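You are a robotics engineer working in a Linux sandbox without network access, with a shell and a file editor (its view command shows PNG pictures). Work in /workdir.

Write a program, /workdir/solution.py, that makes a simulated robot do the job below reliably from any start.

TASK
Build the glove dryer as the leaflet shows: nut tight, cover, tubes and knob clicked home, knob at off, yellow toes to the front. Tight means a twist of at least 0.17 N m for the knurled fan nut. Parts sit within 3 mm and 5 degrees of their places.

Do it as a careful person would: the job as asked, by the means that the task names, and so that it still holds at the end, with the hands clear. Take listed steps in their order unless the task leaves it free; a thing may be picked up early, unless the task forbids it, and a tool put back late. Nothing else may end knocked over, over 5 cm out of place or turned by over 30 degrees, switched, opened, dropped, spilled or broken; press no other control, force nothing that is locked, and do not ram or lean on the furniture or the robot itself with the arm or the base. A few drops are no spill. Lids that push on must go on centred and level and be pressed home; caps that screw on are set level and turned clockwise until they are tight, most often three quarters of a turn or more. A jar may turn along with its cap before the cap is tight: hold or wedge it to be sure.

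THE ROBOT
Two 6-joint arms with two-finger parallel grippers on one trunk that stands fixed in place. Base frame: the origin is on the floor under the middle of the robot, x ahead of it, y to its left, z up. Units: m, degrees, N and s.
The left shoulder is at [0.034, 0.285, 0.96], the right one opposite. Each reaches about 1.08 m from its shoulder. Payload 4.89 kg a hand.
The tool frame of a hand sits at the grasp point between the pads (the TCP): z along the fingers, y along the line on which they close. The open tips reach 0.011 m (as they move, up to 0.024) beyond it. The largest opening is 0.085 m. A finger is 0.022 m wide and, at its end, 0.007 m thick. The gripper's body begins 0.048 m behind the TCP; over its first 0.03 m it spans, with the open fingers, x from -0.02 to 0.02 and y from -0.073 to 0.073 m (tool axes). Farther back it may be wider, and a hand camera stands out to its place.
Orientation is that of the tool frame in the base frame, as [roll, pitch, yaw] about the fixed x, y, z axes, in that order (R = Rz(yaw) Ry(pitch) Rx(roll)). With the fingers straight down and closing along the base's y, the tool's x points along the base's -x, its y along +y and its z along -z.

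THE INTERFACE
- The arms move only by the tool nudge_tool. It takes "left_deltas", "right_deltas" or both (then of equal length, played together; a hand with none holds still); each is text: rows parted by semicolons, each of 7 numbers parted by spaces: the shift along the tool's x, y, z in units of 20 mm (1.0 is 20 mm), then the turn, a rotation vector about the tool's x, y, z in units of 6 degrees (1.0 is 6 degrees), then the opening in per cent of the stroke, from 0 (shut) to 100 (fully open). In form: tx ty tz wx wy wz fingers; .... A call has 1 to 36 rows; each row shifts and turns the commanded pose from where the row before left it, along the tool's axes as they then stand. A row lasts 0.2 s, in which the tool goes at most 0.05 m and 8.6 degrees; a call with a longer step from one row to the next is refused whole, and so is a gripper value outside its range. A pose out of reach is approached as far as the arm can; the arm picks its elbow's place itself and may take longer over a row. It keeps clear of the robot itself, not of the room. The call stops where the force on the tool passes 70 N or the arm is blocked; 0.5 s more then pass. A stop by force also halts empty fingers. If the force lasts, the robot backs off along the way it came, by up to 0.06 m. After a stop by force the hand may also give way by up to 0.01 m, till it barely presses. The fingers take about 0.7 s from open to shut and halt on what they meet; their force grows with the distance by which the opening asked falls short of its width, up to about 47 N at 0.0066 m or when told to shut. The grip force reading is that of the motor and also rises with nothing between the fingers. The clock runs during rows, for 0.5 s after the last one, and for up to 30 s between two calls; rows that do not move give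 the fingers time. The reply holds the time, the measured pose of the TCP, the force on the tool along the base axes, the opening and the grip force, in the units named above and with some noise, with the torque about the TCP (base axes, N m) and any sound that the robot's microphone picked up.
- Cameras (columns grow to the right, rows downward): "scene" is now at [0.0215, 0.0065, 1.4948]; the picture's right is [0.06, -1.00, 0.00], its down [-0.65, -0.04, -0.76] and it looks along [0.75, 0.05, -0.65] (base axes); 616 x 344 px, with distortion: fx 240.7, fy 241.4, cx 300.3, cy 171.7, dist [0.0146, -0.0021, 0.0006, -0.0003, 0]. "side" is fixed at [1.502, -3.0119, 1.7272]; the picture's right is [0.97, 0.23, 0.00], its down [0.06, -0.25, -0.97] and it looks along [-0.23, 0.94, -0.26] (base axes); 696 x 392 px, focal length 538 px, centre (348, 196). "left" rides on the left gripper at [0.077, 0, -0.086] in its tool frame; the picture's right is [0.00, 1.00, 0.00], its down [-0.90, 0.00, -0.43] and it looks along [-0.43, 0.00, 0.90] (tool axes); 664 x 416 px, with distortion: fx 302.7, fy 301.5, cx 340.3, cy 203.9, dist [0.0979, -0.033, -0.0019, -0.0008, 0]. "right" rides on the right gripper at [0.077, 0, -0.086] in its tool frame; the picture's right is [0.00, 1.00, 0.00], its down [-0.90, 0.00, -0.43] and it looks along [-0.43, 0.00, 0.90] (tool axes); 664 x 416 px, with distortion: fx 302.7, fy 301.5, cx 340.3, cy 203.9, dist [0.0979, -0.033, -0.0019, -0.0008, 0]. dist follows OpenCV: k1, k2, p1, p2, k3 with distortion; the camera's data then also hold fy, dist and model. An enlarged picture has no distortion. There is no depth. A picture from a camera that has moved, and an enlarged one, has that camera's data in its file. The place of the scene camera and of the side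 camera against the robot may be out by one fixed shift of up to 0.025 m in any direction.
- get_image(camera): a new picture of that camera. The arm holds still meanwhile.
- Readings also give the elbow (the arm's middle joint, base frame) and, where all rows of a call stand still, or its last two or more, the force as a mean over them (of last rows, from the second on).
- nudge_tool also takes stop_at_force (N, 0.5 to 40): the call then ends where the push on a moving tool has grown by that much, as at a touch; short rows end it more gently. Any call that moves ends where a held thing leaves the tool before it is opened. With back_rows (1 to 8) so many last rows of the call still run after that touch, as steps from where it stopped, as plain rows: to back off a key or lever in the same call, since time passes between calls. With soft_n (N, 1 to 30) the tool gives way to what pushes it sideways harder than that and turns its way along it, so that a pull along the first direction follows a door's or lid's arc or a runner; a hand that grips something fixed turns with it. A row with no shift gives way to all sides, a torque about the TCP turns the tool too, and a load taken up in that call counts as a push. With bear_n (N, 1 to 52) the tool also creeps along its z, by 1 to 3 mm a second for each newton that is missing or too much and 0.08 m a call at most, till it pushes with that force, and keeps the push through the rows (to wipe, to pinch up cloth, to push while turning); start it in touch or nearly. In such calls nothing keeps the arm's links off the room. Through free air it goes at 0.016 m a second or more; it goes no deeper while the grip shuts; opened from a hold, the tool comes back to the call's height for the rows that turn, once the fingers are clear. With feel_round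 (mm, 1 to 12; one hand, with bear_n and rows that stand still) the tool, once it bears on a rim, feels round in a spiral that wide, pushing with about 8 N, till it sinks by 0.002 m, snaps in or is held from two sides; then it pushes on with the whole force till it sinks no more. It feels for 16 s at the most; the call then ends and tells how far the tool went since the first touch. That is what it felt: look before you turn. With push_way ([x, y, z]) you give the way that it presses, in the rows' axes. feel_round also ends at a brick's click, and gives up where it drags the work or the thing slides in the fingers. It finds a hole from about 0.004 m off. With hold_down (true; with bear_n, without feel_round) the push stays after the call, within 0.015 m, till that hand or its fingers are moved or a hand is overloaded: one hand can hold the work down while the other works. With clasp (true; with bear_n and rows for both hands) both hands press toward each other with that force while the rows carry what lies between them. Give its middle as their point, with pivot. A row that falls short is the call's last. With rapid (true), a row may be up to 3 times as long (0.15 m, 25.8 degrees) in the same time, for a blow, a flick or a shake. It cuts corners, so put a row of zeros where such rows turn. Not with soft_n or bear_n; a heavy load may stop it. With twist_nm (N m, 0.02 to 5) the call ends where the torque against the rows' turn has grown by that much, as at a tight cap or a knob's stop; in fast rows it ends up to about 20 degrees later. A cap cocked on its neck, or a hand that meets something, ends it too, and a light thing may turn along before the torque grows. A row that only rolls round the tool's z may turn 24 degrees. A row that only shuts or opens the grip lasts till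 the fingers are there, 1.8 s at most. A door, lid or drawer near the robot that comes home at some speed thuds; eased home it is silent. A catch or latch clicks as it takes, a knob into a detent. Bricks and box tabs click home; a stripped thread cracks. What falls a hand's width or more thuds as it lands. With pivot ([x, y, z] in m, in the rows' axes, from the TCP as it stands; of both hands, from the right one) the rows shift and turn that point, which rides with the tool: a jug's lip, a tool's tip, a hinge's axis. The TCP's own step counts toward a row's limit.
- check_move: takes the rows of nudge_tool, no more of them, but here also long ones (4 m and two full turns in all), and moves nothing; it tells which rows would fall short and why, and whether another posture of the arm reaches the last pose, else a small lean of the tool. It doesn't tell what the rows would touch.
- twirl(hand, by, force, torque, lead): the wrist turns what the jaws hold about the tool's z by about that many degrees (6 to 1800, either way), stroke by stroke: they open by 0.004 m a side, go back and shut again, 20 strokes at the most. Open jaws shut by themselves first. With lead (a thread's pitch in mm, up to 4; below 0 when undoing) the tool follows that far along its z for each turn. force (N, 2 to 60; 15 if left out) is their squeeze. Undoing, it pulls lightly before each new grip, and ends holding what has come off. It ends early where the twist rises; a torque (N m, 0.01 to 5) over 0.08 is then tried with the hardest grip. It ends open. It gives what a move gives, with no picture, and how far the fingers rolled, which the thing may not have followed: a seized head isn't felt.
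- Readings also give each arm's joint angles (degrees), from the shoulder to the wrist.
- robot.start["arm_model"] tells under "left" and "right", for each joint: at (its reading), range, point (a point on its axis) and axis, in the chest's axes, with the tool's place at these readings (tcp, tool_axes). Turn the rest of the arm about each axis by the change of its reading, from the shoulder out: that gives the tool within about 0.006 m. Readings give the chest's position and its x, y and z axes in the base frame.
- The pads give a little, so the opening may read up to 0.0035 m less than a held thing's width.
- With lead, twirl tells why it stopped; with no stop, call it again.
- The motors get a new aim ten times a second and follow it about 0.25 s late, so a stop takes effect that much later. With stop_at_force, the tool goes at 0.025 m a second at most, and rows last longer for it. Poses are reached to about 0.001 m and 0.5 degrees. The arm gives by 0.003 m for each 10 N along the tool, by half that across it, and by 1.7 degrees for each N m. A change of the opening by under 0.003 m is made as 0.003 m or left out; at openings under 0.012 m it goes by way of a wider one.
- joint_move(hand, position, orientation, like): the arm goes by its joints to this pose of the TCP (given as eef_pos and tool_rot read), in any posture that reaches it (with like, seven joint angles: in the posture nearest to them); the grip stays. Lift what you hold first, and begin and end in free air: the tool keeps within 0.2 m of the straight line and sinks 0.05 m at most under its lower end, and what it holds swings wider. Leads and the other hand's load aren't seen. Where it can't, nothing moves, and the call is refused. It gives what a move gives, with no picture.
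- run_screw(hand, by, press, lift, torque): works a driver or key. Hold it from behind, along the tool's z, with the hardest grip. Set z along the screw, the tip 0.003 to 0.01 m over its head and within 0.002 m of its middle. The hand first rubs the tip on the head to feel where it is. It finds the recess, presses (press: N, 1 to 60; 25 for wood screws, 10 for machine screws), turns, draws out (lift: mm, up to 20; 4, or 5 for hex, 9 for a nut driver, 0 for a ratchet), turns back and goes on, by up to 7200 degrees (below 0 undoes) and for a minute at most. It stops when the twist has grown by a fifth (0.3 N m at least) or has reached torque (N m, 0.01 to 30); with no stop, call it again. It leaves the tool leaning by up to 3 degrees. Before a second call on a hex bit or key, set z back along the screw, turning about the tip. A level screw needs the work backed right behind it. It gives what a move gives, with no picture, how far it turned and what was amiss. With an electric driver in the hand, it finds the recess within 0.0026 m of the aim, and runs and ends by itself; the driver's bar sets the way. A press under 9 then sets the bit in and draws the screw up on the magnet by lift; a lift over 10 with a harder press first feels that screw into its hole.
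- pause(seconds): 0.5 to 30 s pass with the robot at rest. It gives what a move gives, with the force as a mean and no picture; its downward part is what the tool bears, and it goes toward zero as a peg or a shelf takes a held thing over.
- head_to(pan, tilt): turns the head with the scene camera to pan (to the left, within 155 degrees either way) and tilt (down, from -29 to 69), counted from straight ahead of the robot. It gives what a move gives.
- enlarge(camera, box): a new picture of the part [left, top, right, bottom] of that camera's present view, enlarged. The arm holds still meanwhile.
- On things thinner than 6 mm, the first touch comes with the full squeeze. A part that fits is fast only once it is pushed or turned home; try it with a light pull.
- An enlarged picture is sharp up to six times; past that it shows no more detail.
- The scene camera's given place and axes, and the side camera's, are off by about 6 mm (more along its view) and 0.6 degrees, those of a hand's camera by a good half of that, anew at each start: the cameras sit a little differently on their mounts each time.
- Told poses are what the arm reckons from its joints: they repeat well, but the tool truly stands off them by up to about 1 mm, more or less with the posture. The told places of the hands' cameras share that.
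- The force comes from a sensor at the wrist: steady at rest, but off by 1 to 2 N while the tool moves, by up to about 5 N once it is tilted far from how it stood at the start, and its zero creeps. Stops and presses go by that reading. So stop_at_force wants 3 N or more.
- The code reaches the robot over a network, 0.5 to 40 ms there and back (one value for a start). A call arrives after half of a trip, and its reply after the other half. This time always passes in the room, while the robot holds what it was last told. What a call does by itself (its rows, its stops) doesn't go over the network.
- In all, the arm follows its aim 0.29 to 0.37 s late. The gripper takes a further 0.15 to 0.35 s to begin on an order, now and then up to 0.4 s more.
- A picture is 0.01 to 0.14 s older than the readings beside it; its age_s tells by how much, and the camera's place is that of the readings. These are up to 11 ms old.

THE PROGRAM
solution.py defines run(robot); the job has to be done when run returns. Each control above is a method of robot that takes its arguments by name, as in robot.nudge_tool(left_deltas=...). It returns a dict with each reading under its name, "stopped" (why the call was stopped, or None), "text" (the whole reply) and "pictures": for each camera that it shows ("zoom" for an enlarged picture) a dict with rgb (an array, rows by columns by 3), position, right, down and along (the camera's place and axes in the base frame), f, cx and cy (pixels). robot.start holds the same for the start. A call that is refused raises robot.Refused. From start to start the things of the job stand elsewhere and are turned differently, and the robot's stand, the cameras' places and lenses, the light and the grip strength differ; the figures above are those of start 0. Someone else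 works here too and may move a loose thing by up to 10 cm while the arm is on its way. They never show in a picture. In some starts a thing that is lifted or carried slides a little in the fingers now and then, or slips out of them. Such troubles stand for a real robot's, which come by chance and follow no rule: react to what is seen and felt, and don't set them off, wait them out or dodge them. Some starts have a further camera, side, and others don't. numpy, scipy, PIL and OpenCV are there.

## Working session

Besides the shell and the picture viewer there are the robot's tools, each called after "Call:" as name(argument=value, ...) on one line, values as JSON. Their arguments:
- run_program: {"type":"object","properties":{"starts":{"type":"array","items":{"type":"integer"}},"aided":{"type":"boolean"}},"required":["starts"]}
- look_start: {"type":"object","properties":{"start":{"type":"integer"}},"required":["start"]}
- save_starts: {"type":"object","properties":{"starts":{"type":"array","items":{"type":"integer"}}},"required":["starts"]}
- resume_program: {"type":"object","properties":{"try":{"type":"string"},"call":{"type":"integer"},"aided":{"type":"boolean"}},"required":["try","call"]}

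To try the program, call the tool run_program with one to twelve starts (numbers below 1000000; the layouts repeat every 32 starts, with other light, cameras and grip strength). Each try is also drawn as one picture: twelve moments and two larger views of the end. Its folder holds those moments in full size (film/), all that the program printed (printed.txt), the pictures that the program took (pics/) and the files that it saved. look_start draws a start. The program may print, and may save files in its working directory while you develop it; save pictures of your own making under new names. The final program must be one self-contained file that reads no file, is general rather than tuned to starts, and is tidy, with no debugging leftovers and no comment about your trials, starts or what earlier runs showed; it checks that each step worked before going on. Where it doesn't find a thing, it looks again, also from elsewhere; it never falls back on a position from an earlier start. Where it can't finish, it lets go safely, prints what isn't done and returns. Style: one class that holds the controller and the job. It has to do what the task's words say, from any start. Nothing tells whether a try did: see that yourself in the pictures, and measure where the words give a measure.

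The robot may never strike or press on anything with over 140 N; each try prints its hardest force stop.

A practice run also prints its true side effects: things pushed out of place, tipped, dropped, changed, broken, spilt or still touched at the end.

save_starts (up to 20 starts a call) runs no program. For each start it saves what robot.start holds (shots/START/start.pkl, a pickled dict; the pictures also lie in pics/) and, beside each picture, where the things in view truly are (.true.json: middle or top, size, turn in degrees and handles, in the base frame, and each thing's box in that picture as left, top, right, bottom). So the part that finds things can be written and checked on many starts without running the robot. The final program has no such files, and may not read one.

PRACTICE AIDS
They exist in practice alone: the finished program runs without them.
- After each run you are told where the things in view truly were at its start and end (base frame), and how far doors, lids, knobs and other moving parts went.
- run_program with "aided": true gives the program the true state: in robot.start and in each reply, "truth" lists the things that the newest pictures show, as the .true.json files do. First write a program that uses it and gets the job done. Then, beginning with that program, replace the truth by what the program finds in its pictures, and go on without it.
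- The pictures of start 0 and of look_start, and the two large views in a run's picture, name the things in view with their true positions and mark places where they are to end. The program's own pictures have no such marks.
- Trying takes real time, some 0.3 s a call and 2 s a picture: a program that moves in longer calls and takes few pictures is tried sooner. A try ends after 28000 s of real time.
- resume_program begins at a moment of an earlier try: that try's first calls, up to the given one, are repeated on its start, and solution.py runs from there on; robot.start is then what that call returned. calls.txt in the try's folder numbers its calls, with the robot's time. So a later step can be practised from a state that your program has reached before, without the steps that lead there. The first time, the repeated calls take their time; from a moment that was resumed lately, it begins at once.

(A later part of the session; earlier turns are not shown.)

```bash
cd /workdir && cat src/a_geom.py src/b_mesh.py
```

```text
import functools
import itertools
from types import SimpleNamespace as Record

import cv2
import numpy as np
from scipy.spatial.transform import Rotation

MM = 0.001
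HANDS = ("left", "right")


# --------------------------------------------------------------------------------------
# Poses: 4 x 4 matrices, angles in degrees. Most functions also take stacks of them.
# --------------------------------------------------------------------------------------

def shift(x=0.0, y=0.0, z=0.0):
    x, y, z = np.broadcast_arrays(x, y, z)
    pose = np.tile(np.eye(4), x.shape + (1, 1))
    pose[..., :3, 3] = np.stack([x, y, z], -1)
    return pose


def turn(axis, degrees):
    angle = np.radians(degrees)
    i, j = {"x": (1, 2), "y": (2, 0), "z": (0, 1)}[axis]
    pose = np.tile(np.eye(4), np.shape(angle) + (1, 1))
    pose[..., i, i] = pose[..., j, j] = np.cos(angle)
    pose[..., j, i] = np.sin(angle)
    pose[..., i, j] = -np.sin(angle)
    return pose


def twist(values):
    """The pose with this shift (m) and rotation vector (degrees)."""
    pose = shift(*values[:3])
    pose[:3, :3] = Rotation.from_rotvec(values[3:6], degrees=True).as_matrix()
    return pose


def untwist(pose):
    return np.r_[pose[:3, 3], Rotation.from_matrix(pose[:3, :3]).as_rotvec(degrees=True)]


def inverse(pose):
    return np.linalg.inv(pose)


def apply(pose, points):
    """The points (n x 3) moved by a pose, or by each pose of a stack."""
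    return np.asarray(points) @ np.swapaxes(pose[..., :3, :3], -1, -2) + pose[..., None, :3, 3]


def norm(vectors):
    return np.linalg.norm(vectors, axis=-1)


def unit(vectors):
    return vectors / np.maximum(norm(vectors), 1e-12)[..., None]


def dot(first, second):
    return (first * second).sum(-1)


def wrap(degrees, period=360.0):
    return (degrees + period / 2) % period - period / 2


def heading(vector):
    return np.degrees(np.arctan2(vector[..., 1], vector[..., 0]))


def lean(pose):
    """The angle between a pose's z axis and the vertical."""
    return np.degrees(np.arccos(np.clip(pose[..., 2, 2], -1, 1)))


def level(pose):
    """The pose's turn without its lean."""
    return turn("z", heading(pose[:3, 0])) @ turn("x", 180 * (pose[2, 2] < 0))


def hand_down(yaw=0.0, tilt=0.0):
    """Fingers down, then tipped toward the heading yaw; the camera is on the side facing away."""
    return turn("z", yaw) @ turn("y", 180.0 - np.asarray(tilt, float))


# --------------------------------------------------------------------------------------
# The arms. The left one is the mirror image of the right one.
# --------------------------------------------------------------------------------------

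ARM_ROOT = np.array([0.06, -0.42, 0.96])
UPPER_ARM, FOREARM, WRIST_ASIDE, WRIST_AHEAD, HAND_LENGTH = 0.425, 0.392, 0.134, 0.0998, 0.2422
JOINT_LOW = np.array([-100.0, -60.0, 8.0, -40.0, 22.0, -171.0])
JOINT_HIGH = np.array([100.0, 105.0, 150.0, 265.0, 158.0, 171.0])
MIRROR = np.diag([1.0, -1.0, 1.0, 1.0])
UP = np.array([0.0, 0.0, 1.0])


def as_right_arm(hand, pose):
    return MIRROR @ pose @ MIRROR if hand == "left" else pose


def arm_plane(point, aside):
    """Swing angle and axes of the arm's plane when the point lies so far to the side of it."""
    offset = point - ARM_ROOT
    swing = np.arctan2(offset[..., 1], offset[..., 0]) - np.arcsin(
        np.clip(aside / np.maximum(norm(offset[..., :2]), 1e-6), -1, 1))
    ahead = np.stack([np.cos(swing), np.sin(swing), 0 * swing], -1)
    return swing, ahead, np.cross(UP, ahead)


def solve_arm(hand, pose):
    """Joint angles for tool poses, whether they are usable, and the chain of joint centres."""
    pose = as_right_arm(hand, pose)
    tool_x, tool_z = pose[..., :3, 0], pose[..., :3, 2]
    wrist3 = pose[..., :3, 3] - HAND_LENGTH * tool_z
    swing, ahead, left = arm_plane(wrist3, WRIST_ASIDE)
    bend = np.arccos(np.clip(dot(tool_z, left), -1, 1))
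    pitch = np.arctan2(dot(tool_z, ahead), -tool_z[..., 2])
    link = np.cos(pitch)[..., None] * ahead + np.sin(pitch)[..., None] * UP
    roll = np.arctan2(dot(np.cross(-link, tool_x), tool_z), dot(-link, tool_x))
    wrist2 = wrist3 - WRIST_AHEAD * link
    wrist1 = wrist2 - WRIST_ASIDE * left
    out, high = dot(wrist1 - ARM_ROOT, ahead), wrist1[..., 2] - ARM_ROOT[2]
    cosine = (out ** 2 + high ** 2 - UPPER_ARM ** 2 - FOREARM ** 2) / (2 * UPPER_ARM * FOREARM)
    elbow = np.arccos(np.clip(cosine, -1, 1))
    shoulder = np.arctan2(out, high) - np.arctan2(FOREARM * np.sin(elbow),
                                                  UPPER_ARM + FOREARM * np.cos(elbow))
    joints = np.degrees(np.stack([swing, shoulder, elbow, shoulder + elbow + pitch, bend, roll], -1))
    usable = ((joints > JOINT_LOW) & (joints < JOINT_HIGH)).all(-1)
    middle = ARM_ROOT + UPPER_ARM * (np.sin(shoulder)[..., None] * ahead + np.cos(shoulder)[..., None] * UP)
    chain = np.stack([middle, wrist1, wrist2, wrist3], -2)
    return joints, usable, chain * [1, -1, 1] if hand == "left" else chain


def blend(hand, start, end, shares):
    """Tool poses on the straight line from start to end, the wrist's joints turning evenly."""
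    ends = np.stack([start, end])
    joints = solve_arm(hand, ends)[0]
    wrists = np.stack([joints[:, 3] - joints[:, 1] - joints[:, 2], joints[:, 4], joints[:, 5]], -1)
    values = np.hstack([as_right_arm(hand, ends)[:, :3, 3], wrists])
    x, y, z, pitch, bend, roll = (values[0] + np.outer(shares, values[1] - values[0])).T
    swing = arm_plane(np.stack([x, y, z], -1), WRIST_ASIDE + HAND_LENGTH * np.cos(np.radians(bend)))[0]
    poses = shift(x, y, z) @ hand_down(np.degrees(swing), pitch) @ turn("x", bend - 90) @ turn("z", roll)
    return as_right_arm(hand, poses)


# --------------------------------------------------------------------------------------
# Shapes: meshes for seeing, lumps for keeping clear. Measures are given in millimetres.
# --------------------------------------------------------------------------------------

def loft(rings, paint, at=(0, 0, 0), sides=40):
    """A skin through level rings, listed up the outside and down the inside.

    A ring is (height, radius) or (height, half width in x, half width in y, shift in y).
    There is one paint for all, or one for each band. With four sides the rings are rectangles.
    """
    angles = (np.arange(sides) + 0.5) * 2 * np.pi / sides
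    circle = np.stack([np.cos(angles), np.sin(angles)], -1) * (2 ** 0.5 if sides == 4 else 1)
    corners = []
    for ring in rings:
        height, half_x, half_y, centre_y = ring if len(ring) == 4 else (*ring, ring[1], 0)
        corners.append(np.c_[circle * [half_x, half_y] + [0, centre_y], np.full(sides, height)] + at)
    paints = paint.split()
    triangles, painted = [], []
    for band, (low, high) in enumerate(zip(corners, corners[1:])):
        low_next, high_next = np.roll(low, -1, 0), np.roll(high, -1, 0)
        triangles += [np.stack([low, low_next, high_next], 1), np.stack([low, high_next, high], 1)]
        painted += [paints[band % len(paints)]] * (2 * sides)
    return np.concatenate(triangles) * MM, np.array(painted)


def block(half_x, half_y, bottom, top, paint, at=(0, 0, 0)):
    rings = [(bottom, 0), (bottom, half_x, half_y, 0), (top, half_x, half_y, 0), (top, 0)]
    return loft(rings, paint, at, 4)


def patch(half_x, half_y, paint, at):
    """A level rectangle of paint."""
    return loft([(0, half_x, half_y, 0), (0, 0)], paint, at, 4)


def moved(pose, skin):
    return apply(pose, skin[0]), skin[1]


def solid(*skins):
    """One mesh of several skins, with the edges that show as lines from any side."""
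    triangles = np.concatenate([skin[0] for skin in skins])
    paints = np.concatenate([skin[1] for skin in skins])
    normals = np.cross(triangles[:, 1] - triangles[:, 0], triangles[:, 2] - triangles[:, 0])
    real = norm(normals) > 1e-10
    triangles, paints, normals = triangles[real], paints[real], normals[real]
    areas, normals = norm(normals) / 2, unit(normals)
    corners, index = np.unique(triangles.reshape(-1, 3).round(7), axis=0, return_inverse=True)
    faces_at = {}
    for face, (a, b, c) in enumerate(index.reshape(-1, 3).tolist()):
        for edge in ((a, b), (b, c), (c, a)):
            faces_at.setdefault(tuple(sorted(edge)), []).append(face)
    first, second = np.array([(faces[0], faces[-1]) for faces in faces_at.values()]).T
    sharp = dot(normals[first], normals[second]) < np.cos(np.radians(40))
    return Record(skin=(triangles, paints), triangles=triangles, paints=paints, normals=normals,
                  areas=areas, corners=corners, centre=(corners.min(0) + corners.max(0)) / 2,
                  edges=corners[np.array(list(faces_at))], first=first, second=second,
                  lines=sharp | (paints[first] != paints[second]) | (first == second))


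def surface_points(mesh, faces, count):
    """Points spread evenly over these faces of a mesh, and the normals there."""
    total = np.cumsum(mesh.areas[faces])
    chosen = faces[np.searchsorted(total, total[-1] * (np.arange(count) + 0.5) / count)]
    shares = np.random.default_rng(0).dirichlet([1.5, 1.5, 1.5], count)
    return (mesh.triangles[chosen] * shares[..., None]).sum(1), mesh.normals[chosen]


def lump(half_x, half_y, bottom, top, rounding=None, at=(0, 0)):
    """A box with rounded upright edges, fully round if no rounding is given: its pose and measures."""
    rounding = min(half_x, half_y) if rounding is None else rounding
    return (shift(at[0] * MM, at[1] * MM, (bottom + top) / 2 * MM),
            np.array([half_x, half_y, (top - bottom) / 2, rounding]) * MM)


def lumps_at(pose, lumps):
    return [(pose @ place, size) for place, size in lumps]


def distance_to(lumps, points):
    """The distance from each point to the nearest lump; below zero inside one."""
    x, y, z = np.ascontiguousarray(np.moveaxis(points, -1, 0), np.float32)
    least = np.full(x.shape, 1.0, np.float32)
    for place, size in lumps:
        *halves, rounding = size.tolist()
        a, b, c = (np.abs(row[0] * x + row[1] * y + row[2] * z + row[3]) - half
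                   for row, half in zip(inverse(place).tolist(), halves))
        side = corner_distance(a + rounding, b + rounding) - rounding
        least = np.minimum(least, corner_distance(side, c))
    return least


def corner_distance(first, second):
    """The distance to a right-angled corner from the distances to its two faces."""
    outside = np.sqrt(np.maximum(first, 0) ** 2 + np.maximum(second, 0) ** 2)
    return outside + np.minimum(np.maximum(first, second), 0)


def facing(mesh, pose):
    """Which faces of a mesh, posed in the camera's frame, look toward the camera."""
    return dot(mesh.normals, inverse(pose)[:3, 3] - mesh.triangles[:, 0]) > 1e-7


def covered(points, triangles):
    """Which points lie behind a triangle, all in the camera's frame."""
    triangles = triangles[np.abs(np.linalg.det(triangles)) > 1e-14]
    if not len(triangles) or not len(points):
        return np.zeros(len(points), bool)
    a, b, c = (points.astype(np.float32) @ part
               for part in np.linalg.inv(triangles).astype(np.float32).transpose(2, 1, 0))
    behind = a + b + c > 1 + 1.2 * MM / norm(points)[:, None]
    return ((a > 0) & (b > 0) & (c > 0) & behind).any(1)


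# --------------------------------------------------------------------------------------
# Fitting meshes to the edges in pictures
# --------------------------------------------------------------------------------------

def project(view, points):
    """Pixels of points in the camera's frame."""
    return points[..., :2] / np.maximum(points[..., 2:], 0.01) * view.focal + view.centre


def in_sight(view, pixels):
    return ((pixels > 3) & (pixels < view.size - 4)).all(-1)


def sample(picture, pixels):
    flat = pixels.reshape(len(pixels), -1, 2).astype(np.float32)
    values = cv2.remap(picture, flat, None, cv2.INTER_LINEAR, borderMode=cv2.BORDER_REPLICATE)
    return values.reshape(pixels.shape[:-1] + picture.shape[2:]).astype(np.float32)


def outline(mesh, pose, view, count, screens):
    """Points on the edges of a mesh that show in a view, with their normals in the picture."""
    front = facing(mesh, pose)
    edges = mesh.edges[(front[mesh.first] != front[mesh.second]) | (mesh.lines & front[mesh.first])]
    ends = project(view, apply(pose, edges))
    lengths = np.minimum(norm(ends[:, 1] - ends[:, 0]), 2000) + 1e-9
    total = np.cumsum(lengths)
    marks = np.arange(1.0, total[-1], max(2.0, total[-1] / (12 * count))) if len(total) else np.zeros(0)
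    which = np.searchsorted(total, marks)
    share = ((total[which] - marks) / lengths[which])[:, None]
    points = edges[which, 0] * share + edges[which, 1] * (1 - share)
    keep = np.flatnonzero(in_sight(view, project(view, apply(pose, points))))
    keep = keep[::len(keep) // count + 1]
    walls = np.concatenate([apply(pose, mesh.triangles[front]), screens])
    keep = keep[~covered(apply(pose, points[keep]), walls)]
    along = unit(ends[which[keep], 1] - ends[which[keep], 0])
    return points[keep], along[:, ::-1] * [1, -1]


def edges_near(view, pixels, normals, step):
    """The four clearest edges within six steps of each pixel: offsets and strengths (0 to 1)."""
    offsets = np.arange(-8, 9) * step
    line = pixels[:, None] + offsets[:, None] * normals[:, None]
    aside = 1.5 * step * (normals[:, ::-1] * [1, -1])[:, None]
    strip = sum(sample(view.pyramid[step], (line + k * aside) / step) for k in (-1, 0, 1)) / 3
    slope = norm(strip[:, 2:] - strip[:, :-2]) / (1 + strip[:, 1:-1].mean(-1) / 150)
    before, here, after = slope[:, :-2], slope[:, 1:-1], slope[:, 2:]
    peaks = np.where((here > before) & (here >= after), here, 0)
    places = offsets[2:-2] + step * 0.5 * (before - after) / np.minimum(before - 2 * here + after, -1e-3)
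    best = np.argsort(-peaks, 1)[:, :4]
    peaks = np.take_along_axis(peaks, best, 1)
    return np.where(peaks > 0, np.take_along_axis(places, best, 1), 0), peaks ** 2 / (peaks ** 2 + 14.0 ** 2)


def settle(slopes, offsets, strengths, so_far, step):
    """The change of the values (in spreads) that brings the outline's points onto edges near them."""
    def votes(changes, width):
        misses = offsets - (changes @ slopes.T)[..., None]
        return strengths * np.exp(-0.5 * (misses / (width * step)) ** 2)

    def merit(changes, width):
        return votes(changes, width).max(-1).sum(-1) - 0.5 * norm(changes + so_far) ** 2

    def descend(change, widths):
        for width in widths:
            weights = votes(change, width)
            weights /= (weights.sum(1, keepdims=True) + 0.25) * (2 * width * step) ** 2
            firmness = (slopes.T * weights.sum(1)) @ slopes + np.eye(len(change))
            change = np.linalg.solve(firmness, slopes.T @ (weights * offsets).sum(1) - so_far)
        return change

    guesses = np.random.default_rng(0).normal(size=(60, len(so_far))) * np.linspace(0, 1.2, 60)[:, None]
    changes = np.stack([descend(0 * so_far, (3.5, 3.0, 2.5, 2.0, 1.6, 1.3, 1.0, 0.8, 0.8)),
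                        descend(guesses[np.argmax(merit(guesses, 1.0))], (1.3, 1.0, 1.0, 0.8, 0.8))])
    change = changes[np.argmax(merit(changes, 0.8))]
    return change, votes(change, 1.2).max(-1).mean()


def fit(sightings, spread, steps, count):
    """The values that lay meshes best on the edges in pictures, and how well they then lie.

    A sighting has a mesh, a view, screens that hide parts of it, and place(values): the mesh's
    pose in the camera's frame. spread tells how far each value is expected to be from zero;
    steps are the pixel scales to go through, coarse to fine.
    """
    spread = np.asarray(spread, float)
    values, support, seen = np.zeros(len(spread)), 0.0, 0
    for step in steps:
        measures = []
        for sighting in sightings:
            view, pose = sighting.view, sighting.place(values)
            points, normals = outline(sighting.mesh, pose, view, count, sighting.screens)
            if len(points) > 3:
                pixels = project(view, apply(pose, points))
                nudged = np.stack([sighting.place(values + nudge) for nudge in np.diag(spread * 1e-3)])
                slopes = dot(project(view, apply(nudged, points)) - pixels, normals).T * 1e3
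                measures.append((slopes, *edges_near(view, pixels, normals, step)))
        if not measures:
            return Record(values=values, support=0.0, seen=0)
        slopes, offsets, strengths = map(np.concatenate, zip(*measures))
        change, support = settle(slopes, offsets, strengths, values / spread, step)
        values, seen = values + change * spread, len(slopes)
    return Record(values=values, support=support, seen=seen)
```

```bash
cd /workdir && cat src/c_parts.py src/e_plan.py
```

```text
# --------------------------------------------------------------------------------------
# The gripper
# --------------------------------------------------------------------------------------

STROKE, PLAY = 0.085, 0.014
FINGER_BALLS = 12
CAMERA_MOUNT = shift(0.077, 0, -0.086) @ turn("y", -25.5) @ turn("z", 90)


def finger_reach(opening):
    """How far the finger tips reach beyond the tool's point."""
    return np.sqrt(0.0575 ** 2 - (opening / 2 - 0.0055) ** 2) - 0.033


def finger_screens(opening):
    """Triangles, in the tool's frame, behind which the hand's camera sees nothing."""
    half, tip = opening / 2 / MM, finger_reach(opening) / MM
    skins = [block(12, 7.5, tip - 45, tip + 1, "dark", (0, side * (half + 7), 0)) for side in (-1, 1)]
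    skins += [block(17, 24, tip - 85, tip - 38, "dark", (0, side * (half + 16), 0)) for side in (-1, 1)]
    return np.concatenate([skin[0] for skin in skins])


@functools.lru_cache(None)
def hand_balls(opening):
    """Balls (x, y, z, radius in the tool's frame) that fill the hand, the finger ends first."""
    half, tip = opening / 2 / MM, finger_reach(opening) / MM
    pairs = [(x, y) for x in (-1, 1) for y in (-1, 1)]
    ends = [(7.5 * x, y * (half + 3.5), tip - 3.5, 3.8) for x, y in pairs]
    ends += [(4.5 * x, y * (half + 6.5), tip - back, 7.5) for x, y in pairs for back in (13, 28)]
    rest = [(5 * x, y * (half + 6), tip - 44, 11) for x, y in pairs]
    for y in (-1, 1):
        rest += [(0, y * (half + 22), tip - 54, 15), (0, y * (half / 2 + 42), -59, 17), (0, y * 52, -80, 21)]
    rest += [(0, 0, -88, 42), (0, 0, -125, 46), (0, 0, -160, 46), (0, 0, -200, 48),
             (85, 0, -90, 24), (55, 0, -105, 18), (-42, 0, -90, 26)]
    return np.array(ends + rest) * MM


# --------------------------------------------------------------------------------------
# The dryer's parts. Each has its origin under its axis and stands along z as it is built in.
# The base's front is toward its -y.
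# --------------------------------------------------------------------------------------

ALL_ROUND = np.arange(0, 360, 15)
ACROSS_X, ACROSS_Y = (90, 270), (0, 180)
ON_SIDE, ON_HEAD = turn("y", 90), turn("y", 180)
DECK = 61
FRONT_SPIGOTS, REAR_SPIGOTS = [(-110, -52), (110, -52)], [(-95, 55), (95, 55)]
SHORT, LONG = 80, 140


def grips(width, height, depth, yaws, tilts=range(-90, 91, 10), at_y=0, squeeze=0, penalty=0.0):
    """Ways to pinch a part at that height, so deep between the pads, from above or from a side.

    Near the foot a tilted finger is shifted or raised, so that its corner stays off the table.
    """
    found = []
    for yaw, tilt in itertools.product(yaws, tilts):
        slant = np.clip(1.5 * np.sin(np.radians(2 * tilt)), -1, 1)
        shifts = [(0, 0, 0.0)] if height > 15 or not tilt % 90 else [(2, -5, 0.0), (5.5, 0, 1.5)]
        for rise, aside, shallow in shifts:
            pinch = shift(0, at_y * MM, (height + rise * abs(slant)) * MM) @ hand_down(yaw, tilt)
            found.append(Record(pose=pinch @ shift(aside * slant * MM, 0, depth * MM - finger_reach(width * MM)),
                                width=width * MM, squeeze=squeeze * MM, penalty=penalty + shallow))
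    return found


def turned(holds, axis, degrees, height):
    """These grips turned about an axis through the middle of a part that is so high."""
    middle = shift(0, 0, height / 2 * MM)
    return [Record(**{**vars(grip), "pose": middle @ turn(axis, degrees) @ inverse(middle) @ grip.pose}) for grip in holds]


def from_both_ends(holds, height):
    return holds + turned(holds, "y", 180, height)


def fitted(grip, mesh):
    """A grip with the hand's shape, and how far the hand draws back for its tips to be well clear of the part."""
    nearest = apply(inverse(grip.pose), mesh.corners)[:, 2].min()
    grip.balls = hand_balls(min(grip.width + PLAY, STROKE))
    grip.back = max(0.06, finger_reach(grip.width) - nearest + 0.025)
    return grip


def clears_part(grip, lumps):
    """Whether the open hand can come up to the grip without touching the part itself."""
    stations = grip.pose @ shift(0, 0, -np.arange(0, 0.05, 0.008))
    return (distance_to(lumps, apply(stations, grip.balls[:, :3])) - grip.balls[:, 3]).min() > 2.5 * MM


def rest_on(mesh, tipped, period, wobble=0):
    """A way to rest on a level top. It looks the same after a turn by period; wobble is its doubt in degrees."""
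    corners = apply(tipped, mesh.corners)
    middle = (corners.min(0) + corners.max(0)) / 2 * (lean(tipped) > 1)
    return Record(pose=shift(-middle[0], -middle[1], -corners[:, 2].min()) @ tipped, period=period, wobble=wobble)


def kind(name, colour, skins, lumps, holds=(), period=0, push=10, presses=(), two_ended=False, tumbles=()):
    """A kind of part. It looks the same after a turn by period (0: it is round), and push (N) seats it.

    A part that has to click home has presses: ways to set the finger tips on its top.
    tumbles are the ways in which it may rest when it is not upright.
    """
    mesh = solid(*skins)
    spins = turn("z", np.arange(0, 360, period) if period else ALL_ROUND)
    if two_ended:
        spins = np.concatenate([spins, spins @ shift(0, 0, 2 * mesh.centre[2]) @ turn("x", 180)])
    return Record(name=name, colour=colour, mesh=mesh, lumps=lumps, period=period, spins=spins, push=push,
                  grips=[grip for grip in holds if clears_part(fitted(grip, mesh), lumps)],
                  presses=[fitted(grip, mesh) for grip in presses if lean(grip.pose) > 125],
                  rests=[rest_on(mesh, *way) for way in [(np.eye(4), period), *tumbles]])


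def base_kind():
    bends = np.radians([0, 30, 60, 90])
    rim = [(4.5 * (1 - np.cos(bend)), 4.5 * (1 - np.sin(bend))) for bend in bends]
    rim += [(DECK - height, inset) for height, inset in rim[::-1]]
    skins = [loft([(height, 150 - inset, 100 - inset, 0) for height, inset in rim] + [(DECK, 0)], "green", sides=4),
             loft([(DECK, 23.2), (64, 23.2), (65, 22.2), (65, 0)], "dark"),
             loft([(65, 3), (94, 3), (94, 0)], "metal", sides=12),
             loft([(DECK, 2.5), (71, 2.5), (71, 0)], "metal", (0, -68, 0), 12),
             loft([(DECK, 23, 12, 0), (79, 23, 12, 0), (79, 20.5, 10, 0), (62, 19.5, 9, 0), (62, 0)],
                  "green", (0, 72, 0), 4)]
    lumps = [lump(150, 100, 0, DECK, 4), lump(3, 3, DECK, 94), lump(23, 12, DECK, 79, 1, (0, 72))]
    for x, y in FRONT_SPIGOTS + REAR_SPIGOTS:
        skins.append(loft([(DECK, 14.9), (87, 14.9), (91, 12.8), (91, 11.4), (91, 0)],
                          "green green green grille", (x, y, 0), 24))
        lumps.append(lump(15, 15, DECK, 91, at=(x, y)))
    return kind("base", "green", skins, lumps, period=360)


def ring(outer, inner, height, paint):
    return loft([(0, inner), (0, outer), (height, outer), (height, inner), (0, inner)], paint)


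def tube_kind(name, length):
    holds = grips(36, length - 26, 10, [0]) + grips(36, length - 14, 5, [0], penalty=1.0)
    return kind(name, "plain", [ring(18, 15.1, length, "plain")], [lump(18, 18, 0, length)], holds, push=37,
                presses=grips(26, length + 4, 4, [0]), two_ended=True, tumbles=[(ON_SIDE, 180)])


BASE = base_kind()
FAN = kind("fan", "plain",
           [loft([(0, 3), (0, 21), (18, 21), (18, 16), (18, 8.1), (18, 3), (0, 3)],
                 "plain blades plain blades plain plain")],
           [lump(21, 21, 0, 18)], from_both_ends(grips(42, 6, 4, [0]), 18), tumbles=[(ON_SIDE, 360), (ON_HEAD, 0)])
NUT = kind("fan nut", "yellow",
           [loft([(0, 3), (0, 9), (1, 9), (1, 12), (11, 12), (11, 3), (0, 3)], "yellow")],
           [lump(12, 12, 0, 11)], from_both_ends(grips(24.5, 6, 4, [0]), 11) + grips(24.5, 6, 4, [0], [2], penalty=2.0), push=6,
           tumbles=[(ON_SIDE, 360), (ON_HEAD, 0)])
FILTER = kind("filter", "plain", [ring(29, 23.2, 38, "plain pleats")], [lump(29, 29, 0, 38)],
              grips(58, 22, 8, [0], squeeze=54), push=6, two_ended=True, tumbles=[(ON_SIDE, 180)])
COVER = kind("cover", "dark",
             [loft([(0, 0), (0, 33.2), (8, 33.2), (35, 33.2), (43, 33.2), (45, 31.2), (45, 11.3), (61, 11.3), (61, 0)],
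                   "dark dark slots dark dark dark dark dark")],
             [lump(33.2, 33.2, 0, 45), lump(11.5, 11.5, 45, 61)],
             grips(23.6, 53, 4, [0], [-10, 0, 10]) + from_both_ends(grips(66.4, 31, 8, [0], penalty=0.3), 45),
             push=37, presses=grips(0, 65, 4, [0]), tumbles=[(ON_SIDE, 360), (ON_HEAD, 0, 8)])
KNOB = kind("knob", "plain",
            [loft([(0, 3), (0, 15.7), (16, 14), (16, 0)], "plain"), loft([(0, 0), (0, 3)], "dark"),
             patch(1.3, 6.3, "red", (0, 7.2, 16.1))],
            [lump(15.5, 15.5, 0, 16)], grips(30, 9, 4, ALL_ROUND) + turned(grips(31, 7, 4, ALL_ROUND), "y", 180, 16),
            period=360, push=44, presses=grips(0, 20, 4, ALL_ROUND), tumbles=[(turn("y", 93), 360, 3), (ON_HEAD, 0)])
CARTRIDGE = kind("cartridge", "purple", [block(17.5, 7.5, 0, 40, "purple")], [lump(18, 8, 0, 40, 1)],
                 grips(16, 32, 7, ACROSS_Y) + grips(36, 32, 4, ACROSS_X), period=180, push=37, two_ended=True,
                 tumbles=[(ON_SIDE, 180), (turn("x", 90), 180)])
COLLAR = kind("collar", "orange", [ring(24, 15.4, 12, "orange")], [lump(24, 24, 0, 12)],
              grips(48, 6, 4, [0], squeeze=44.5), push=5, two_ended=True, tumbles=[(ON_SIDE, 180)])
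SHORT_TUBE, LONG_TUBE = tube_kind("short tube", SHORT), tube_kind("long tube", LONG)
GLOVE = kind("glove nozzle", "blue",
             [loft([(0, 0), (0, 22), (20, 22), (30, 23.6, 16.3, 0), (44, 26.7, 9, 0), (68, 26.7, 7.6, 0),
                    (78, 22, 6.3, 0), (83, 13, 5, 0), (83, 0)], "blue")],
             [lump(22, 22, 0, 28), lump(27, 10, 28, 83)],
             grips(17, 60, 10, ACROSS_Y) + grips(53.5, 58, 8, ACROSS_X, penalty=1.0)
             + grips(44, 14, 5, ALL_ROUND, penalty=1.0), period=180, tumbles=[(turn("x", 100), 360, 8)])
BOOT = kind("boot nozzle", "yellow",
            [loft([(0, 0), (0, 22), (20, 22), (32, 21.5, 23.3, -2), (44, 21, 30.8, -10.7), (54, 19.5, 35, -17),
                   (58.5, 16.6, 32.6, -17), (60, 14, 30, -17), (60, 0, 0, -17)], "yellow")]
            + [patch(9, 1.3, "stripe", (0, y, 60.1)) for y in range(2, -39, -8)],
            [lump(22, 22, 0, 38), lump(21, 35, 38, 60, at=(0, -16))],
            grips(43, 35, 9, ACROSS_X) + grips(41, 52, 6, ACROSS_X, at_y=-17, penalty=1.0)
            + grips(70, 52, 6, ACROSS_Y, at_y=-17, penalty=2.0)
            + grips(44, 16, 5, ALL_ROUND, penalty=1.0) + turned(grips(44, 50, 6, ACROSS_X + ACROSS_Y), "y", 180, 60),
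            period=360, tumbles=[(ON_SIDE, 360, 8), (turn("y", -90), 360, 8), (ON_HEAD, 360, 3)])


def site(part_kind, x, y, seat, entry):
    """A part's place on the base: its foot rests at the height seat and first meets its mate at entry."""
    return Record(kind=part_kind, pose=shift(x * MM, y * MM, seat * MM), travel=(entry - seat) * MM, filled=False)


def leaflet_steps():
    """The places to fill, step by step as the leaflet orders them."""
    return [[site(FAN, 0, 0, 65, 94)],
            [site(NUT, 0, 0, 83, 94)],
            [site(FILTER, 0, 0, DECK, 94)],
            [site(COVER, 0, 0, DECK, 99)],
            [site(KNOB, 0, -68, DECK, 71), site(CARTRIDGE, 0, 72, DECK, 79)],
            [site(COLLAR, x, y, DECK, 91) for x, y in FRONT_SPIGOTS + REAR_SPIGOTS],
            [site(SHORT_TUBE, x, y, 73, 91) for x, y in FRONT_SPIGOTS]
            + [site(LONG_TUBE, x, y, 73, 91) for x, y in REAR_SPIGOTS],
            [site(GLOVE, x, y, 53 + SHORT, 73 + SHORT) for x, y in FRONT_SPIGOTS]
            + [site(BOOT, x, y, 53 + LONG, 73 + LONG) for x, y in REAR_SPIGOTS]]


# --------------------------------------------------------------------------------------
# Planning grips and routes. A scene has the map of the table and the lumps that stand on it.
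# --------------------------------------------------------------------------------------

CLUTTER_HEIGHT, LEAFLET_HEIGHT, LEAFLET_LEAN = 0.065, 0.31, 0.2
ARM_RADIUS, MOVE_COST = 0.058, 2.5


def room_at(scene, points, radii=0.0):
    """The room between balls and the things on the table. Unknown clutter never quite rules a place out."""
    height = points[..., 2] - scene.table.height
    leaflet = np.maximum(cell_values(scene.table.leaflet, points) + LEAFLET_LEAN * height, height - LEAFLET_HEIGHT)
    clutter = np.maximum(cell_values(scene.table.clutter, points), height - CLUTTER_HEIGHT)
    return np.minimum(np.minimum(distance_to(scene.lumps, points), leaflet) - radii, np.maximum(clutter - radii, 3 * MM))


def clearances(scene, tools, chains, balls):
    """For each tool pose the room left round the finger ends, and round the rest of the hand and arm."""
    forearm = [share * chains[:, 0] + (1 - share) * chains[:, 1] for share in (0.2, 0.4, 0.7)]
    centres = np.concatenate([apply(tools, balls[..., :3]), chains, np.stack(forearm, 1)], 1)
    radii = np.concatenate([np.broadcast_to(balls[..., 3], (len(tools), balls.shape[-2])),
                            np.full((len(tools), 7), ARM_RADIUS)], 1)
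    over_table = centres[..., 2] - radii - scene.table.height
    # The finger ends may come closer to what is under them than to what is beside them.
    centres[:, :FINGER_BALLS, 2] += 5 * MM
    room = room_at(scene, centres, radii)
    fingers = np.where(over_table[:, :FINGER_BALLS] > 0.5 * MM, room[:, :FINGER_BALLS], 0)
    return fingers.min(1), np.minimum(room, over_table)[:, FINGER_BALLS:].min(1)


def shortfall(values, enough, scale):
    return (np.maximum(enough - values, 0) / scale) ** 2


def tool_costs(scene, hand, tools, holds, lift):
    """How awkward it is to come to each tool pose with its grip and to lift from there; infinite if it can't be done."""
    backs = np.array([grip.back for grip in holds])
    stations = np.stack([shift(0, 0, lift) @ tools, tools, tools @ shift(0, 0, -backs / 2), tools @ shift(0, 0, -backs)])
    joints, usable, chains = solve_arm(hand, stations)
    costs, usable = np.full(len(tools), np.inf), np.flatnonzero(usable.all(0))
    if len(usable):
        balls, joints = np.stack([holds[k].balls for k in usable]), joints[0, usable]
        fingers, body = np.min([clearances(scene, at[usable], chain[usable], balls) for at, chain in zip(stations, chains)], 0)
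        cost = (((180 - lean(tools[usable])) / 35) ** 2 + shortfall(joints[:, 2], 28, 12) + 0.001 * np.abs(joints[:, 5])
                + shortfall(-np.abs(joints[:, 5]), -150, 25) + shortfall(-np.abs(joints[:, 4] - 90), -45, 15)
                + shortfall(fingers, 7 * MM, 2.5 * MM) + shortfall(body, 18 * MM, 7 * MM))
        costs[usable] = np.where((fingers > 1.5 * MM) & (body > 2 * MM), cost, np.inf)
    return costs


def grip_costs(scene, hand, part_kind, holds, poses, lift, as_it_is=False):
    """For each pose of a part and each grip: how awkward it is, and which of the part's spins suits it best."""
    alike = poses[:, None] @ part_kind.spins[:1 if as_it_is else None]
    grip_poses = np.stack([grip.pose for grip in holds])
    jaws_slope, fingers_slope = (alike[..., 2, :3] @ grip_poses[:, :3, axis].T for axis in (1, 2))
    costs = np.full(jaws_slope.shape, np.inf)
    sensible = np.argwhere((np.abs(jaws_slope) < (0.9 if as_it_is else 0.4)) & (fingers_slope < -0.15))
    for first in range(0, len(sensible), 2000):
        pose, spin, grip = sensible[first:first + 2000].T
        costs[pose, spin, grip] = tool_costs(scene, hand, alike[pose, spin] @ grip_poses[grip], [holds[k] for k in grip], lift)
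    return costs.min(1), costs.argmin(1)


def options(scene, part_kind, poses, lift=0.014):
    """grip_costs for all of a kind's grips, with the left hand and then with the right one."""
    both = [grip_costs(scene, hand, part_kind, part_kind.grips, poses, lift) for hand in HANDS]
    costs, spins = (np.concatenate(halves, 1) for halves in zip(*both))
    return Record(poses=poses, costs=costs + [grip.penalty for grip in part_kind.grips * 2], spins=spins)


def site_options(scene, place, base):
    found = options(scene, place.kind, (base @ place.pose)[None], place.travel + 5 * MM)
    if place.kind is NUT:
        found.costs[:, [lean(grip.pose) < 177 for grip in NUT.grips * 2]] = np.inf
    return found


def resting_places(scene, part_kind, rest, count):
    """Poses in that rest on free spots of the table that both arms reach as well as may be."""
    points = grid_points(scene.table.height + 0.01)[::4, ::4].reshape(-1, 3)
    room = np.minimum(room_at(scene, points), cell_values(scene.table.edge, points) - 0.01)
    room -= norm(apply(rest.pose, part_kind.mesh.corners)[:, :2]).max()
    farther = np.maximum(*(norm((points - ARM_ROOT * [1, side, 1])[:, :2]) for side in (-1, 1)))
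    worth = np.where(room > 0.012, 3 * np.minimum(room, 0.06) - np.maximum(farther, 0.78), -np.inf)
    spots = []
    while len(spots) < count and np.isfinite(worth.max()):
        spots.append(shift(*points[np.argmax(worth), :2], scene.table.height))
        worth[norm(points - spots[-1][:3, 3]) < 0.07] = -np.inf
    return (np.reshape(spots, (-1, 1, 4, 4)) @ turn("z", np.arange(0, rest.period or 1, 30)) @ rest.pose).reshape(-1, 4, 4)


def plan_move(scene, part, place, base, by_way_of_table=False):
    """The first move on the easiest way to bring a part to its place: straight there, or to a new grip."""
    part_kind = part.kind
    states = [options(scene, part_kind, part.pose[None], part.lift), site_options(scene, place, base)]
    least = states[0].costs.min() + states[1].costs.min() + MOVE_COST
    move = first_move(part_kind, states, by_way_of_table)
    for rest, count in zip(part_kind.rests[:3], (6, 3, 3)):
        if move.cost > least + MOVE_COST * (1 if rest is part_kind.rests[0] else 1.8) and abs(lean(rest.pose) - 180) > 1:
            states.append(options(scene, part_kind, resting_places(scene, part_kind, rest, count)))
            move = first_move(part_kind, states, by_way_of_table)
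    move.part, move.place = part, place if move.final else None
    return move


def first_move(part_kind, states, by_way_of_table):
    """The first link of the cheapest chain of grips that leads from the first state to the second."""
    poses, costs, spins = (np.concatenate([vars(state)[name] for state in states]) for name in ("poses", "costs", "spins"))
    shared = costs[:, np.isfinite(costs).sum(0) > 1]
    links = np.array([(row + shared).min(1, initial=np.inf) for row in shared]) + MOVE_COST
    links[:, 0] = np.inf
    if by_way_of_table:
        links[0, 1] = np.inf
    to_go = np.where(np.arange(len(costs)) == 1, 0, np.inf)
    for _ in range(3):
        to_go = np.minimum(to_go, (links + to_go).min(1))
    target = np.argmin(links[0] + to_go)
    choice = np.argmin(costs[0] + costs[target])
    hand, grip = divmod(choice, len(part_kind.grips))
    start, end = (poses[state] @ part_kind.spins[spins[state, choice]] for state in (0, target))
    return Record(cost=links[0, target] + to_go[target], hand=HANDS[hand], grip=part_kind.grips[grip],
                  start=start, end=end, final=target == 1)


def raised(hand, pose, height, pull=0.0):
    """The pose lifted to that height and drawn toward the shoulder, by more if the reach calls for it."""
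    inward = unit((as_right_arm(hand, shift(*ARM_ROOT))[:3, 3] - pose[:3, 3])[:2])
    pulls = pull + np.arange(0, 0.3, 0.004)
    poses = shift(pulls * inward[0], pulls * inward[1], max(height - pose[2, 3], 0)) @ pose
    return poses[np.argmax(solve_arm(hand, poses)[0][:, 2] > 12)]


def plan_route(scene, hand, start, goal, opening, cargo):
    """Poses to pass from start to goal, and the least room on the way. cargo: points of a held part."""
    balls = hand_balls(opening)

    def room_along(tools):
        _, usable, chains = solve_arm(hand, tools)
        room = np.minimum(*clearances(scene, tools, chains, balls))
        if len(cargo):
            points = apply(tools, cargo)
            room = np.minimum(room, np.minimum(room_at(scene, points), points[..., 2] - scene.table.height).min(1))
        usable[[0, -1]] = True
        return np.where(usable, room, -1.0)

    routes = [[start, goal]] + [
        [start, raised(hand, start, scene.table.height + height, pull), raised(hand, goal, scene.table.height + height, pull), goal]
        for height in (0.12, 0.17, 0.22, 0.28, 0.34, 0.42)[0 if len(cargo) else 2:] for pull in (0.0, 0.07, 0.2)]
    best = None
    for route in routes:
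        legs = [(first, second) for first, second in zip(route, route[1:]) if not np.allclose(first, second)]
        tools = np.concatenate([start[None]] + [
            blend(hand, *leg, np.linspace(0, 1, 2 + int(leg_length(hand, *leg) / 0.015))[1:]) for leg in legs])
        room = room_along(tools)
        gone = np.r_[0, np.cumsum(norm(np.diff(tools[:, :3, 3], axis=0)))]
        wanted = np.minimum(0.03, np.minimum(room[0] + 0.25 * gone, room[-1] + 0.25 * (gone[-1] - gone)))
        cost = gone[-1] + 0.05 * len(legs) + 0.1 * shortfall(room, wanted, 5 * MM).max() + 5 * (room.min() < 0)
        if best is None or cost < best.cost:
            best = Record(cost=cost, vias=route[1:-1], room=(room - np.minimum(wanted, 0)).min())
        if np.all(room >= np.maximum(wanted - 1 * MM, 0)):
            break
    return best


def leg_length(hand, start, end):
    """How far the hand's outer parts travel between two poses."""
    turns = np.abs(np.subtract(*solve_arm(hand, np.stack([start, end]))[0][:, 3:])).sum()
    return norm(end[:3, 3] - start[:3, 3]) + 0.08 * np.radians(turns)


def outer_points(part_kind, pose):
    """A few points that span a part, for keeping it clear while it is carried."""
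    ways = turn("z", np.arange(0, 360, 45))[:, :3, 0]
    points = []
    for place, (half_x, half_y, half_z, rounding) in lumps_at(pose, part_kind.lumps):
        round_about = np.sign(ways.round(3)) * [half_x - rounding, half_y - rounding, 0] + rounding * ways
        points += [apply(place, round_about + [0, 0, z]) for z in np.linspace(-half_z, half_z, 2 + int(half_z / 0.025))]
    return np.concatenate(points)
```

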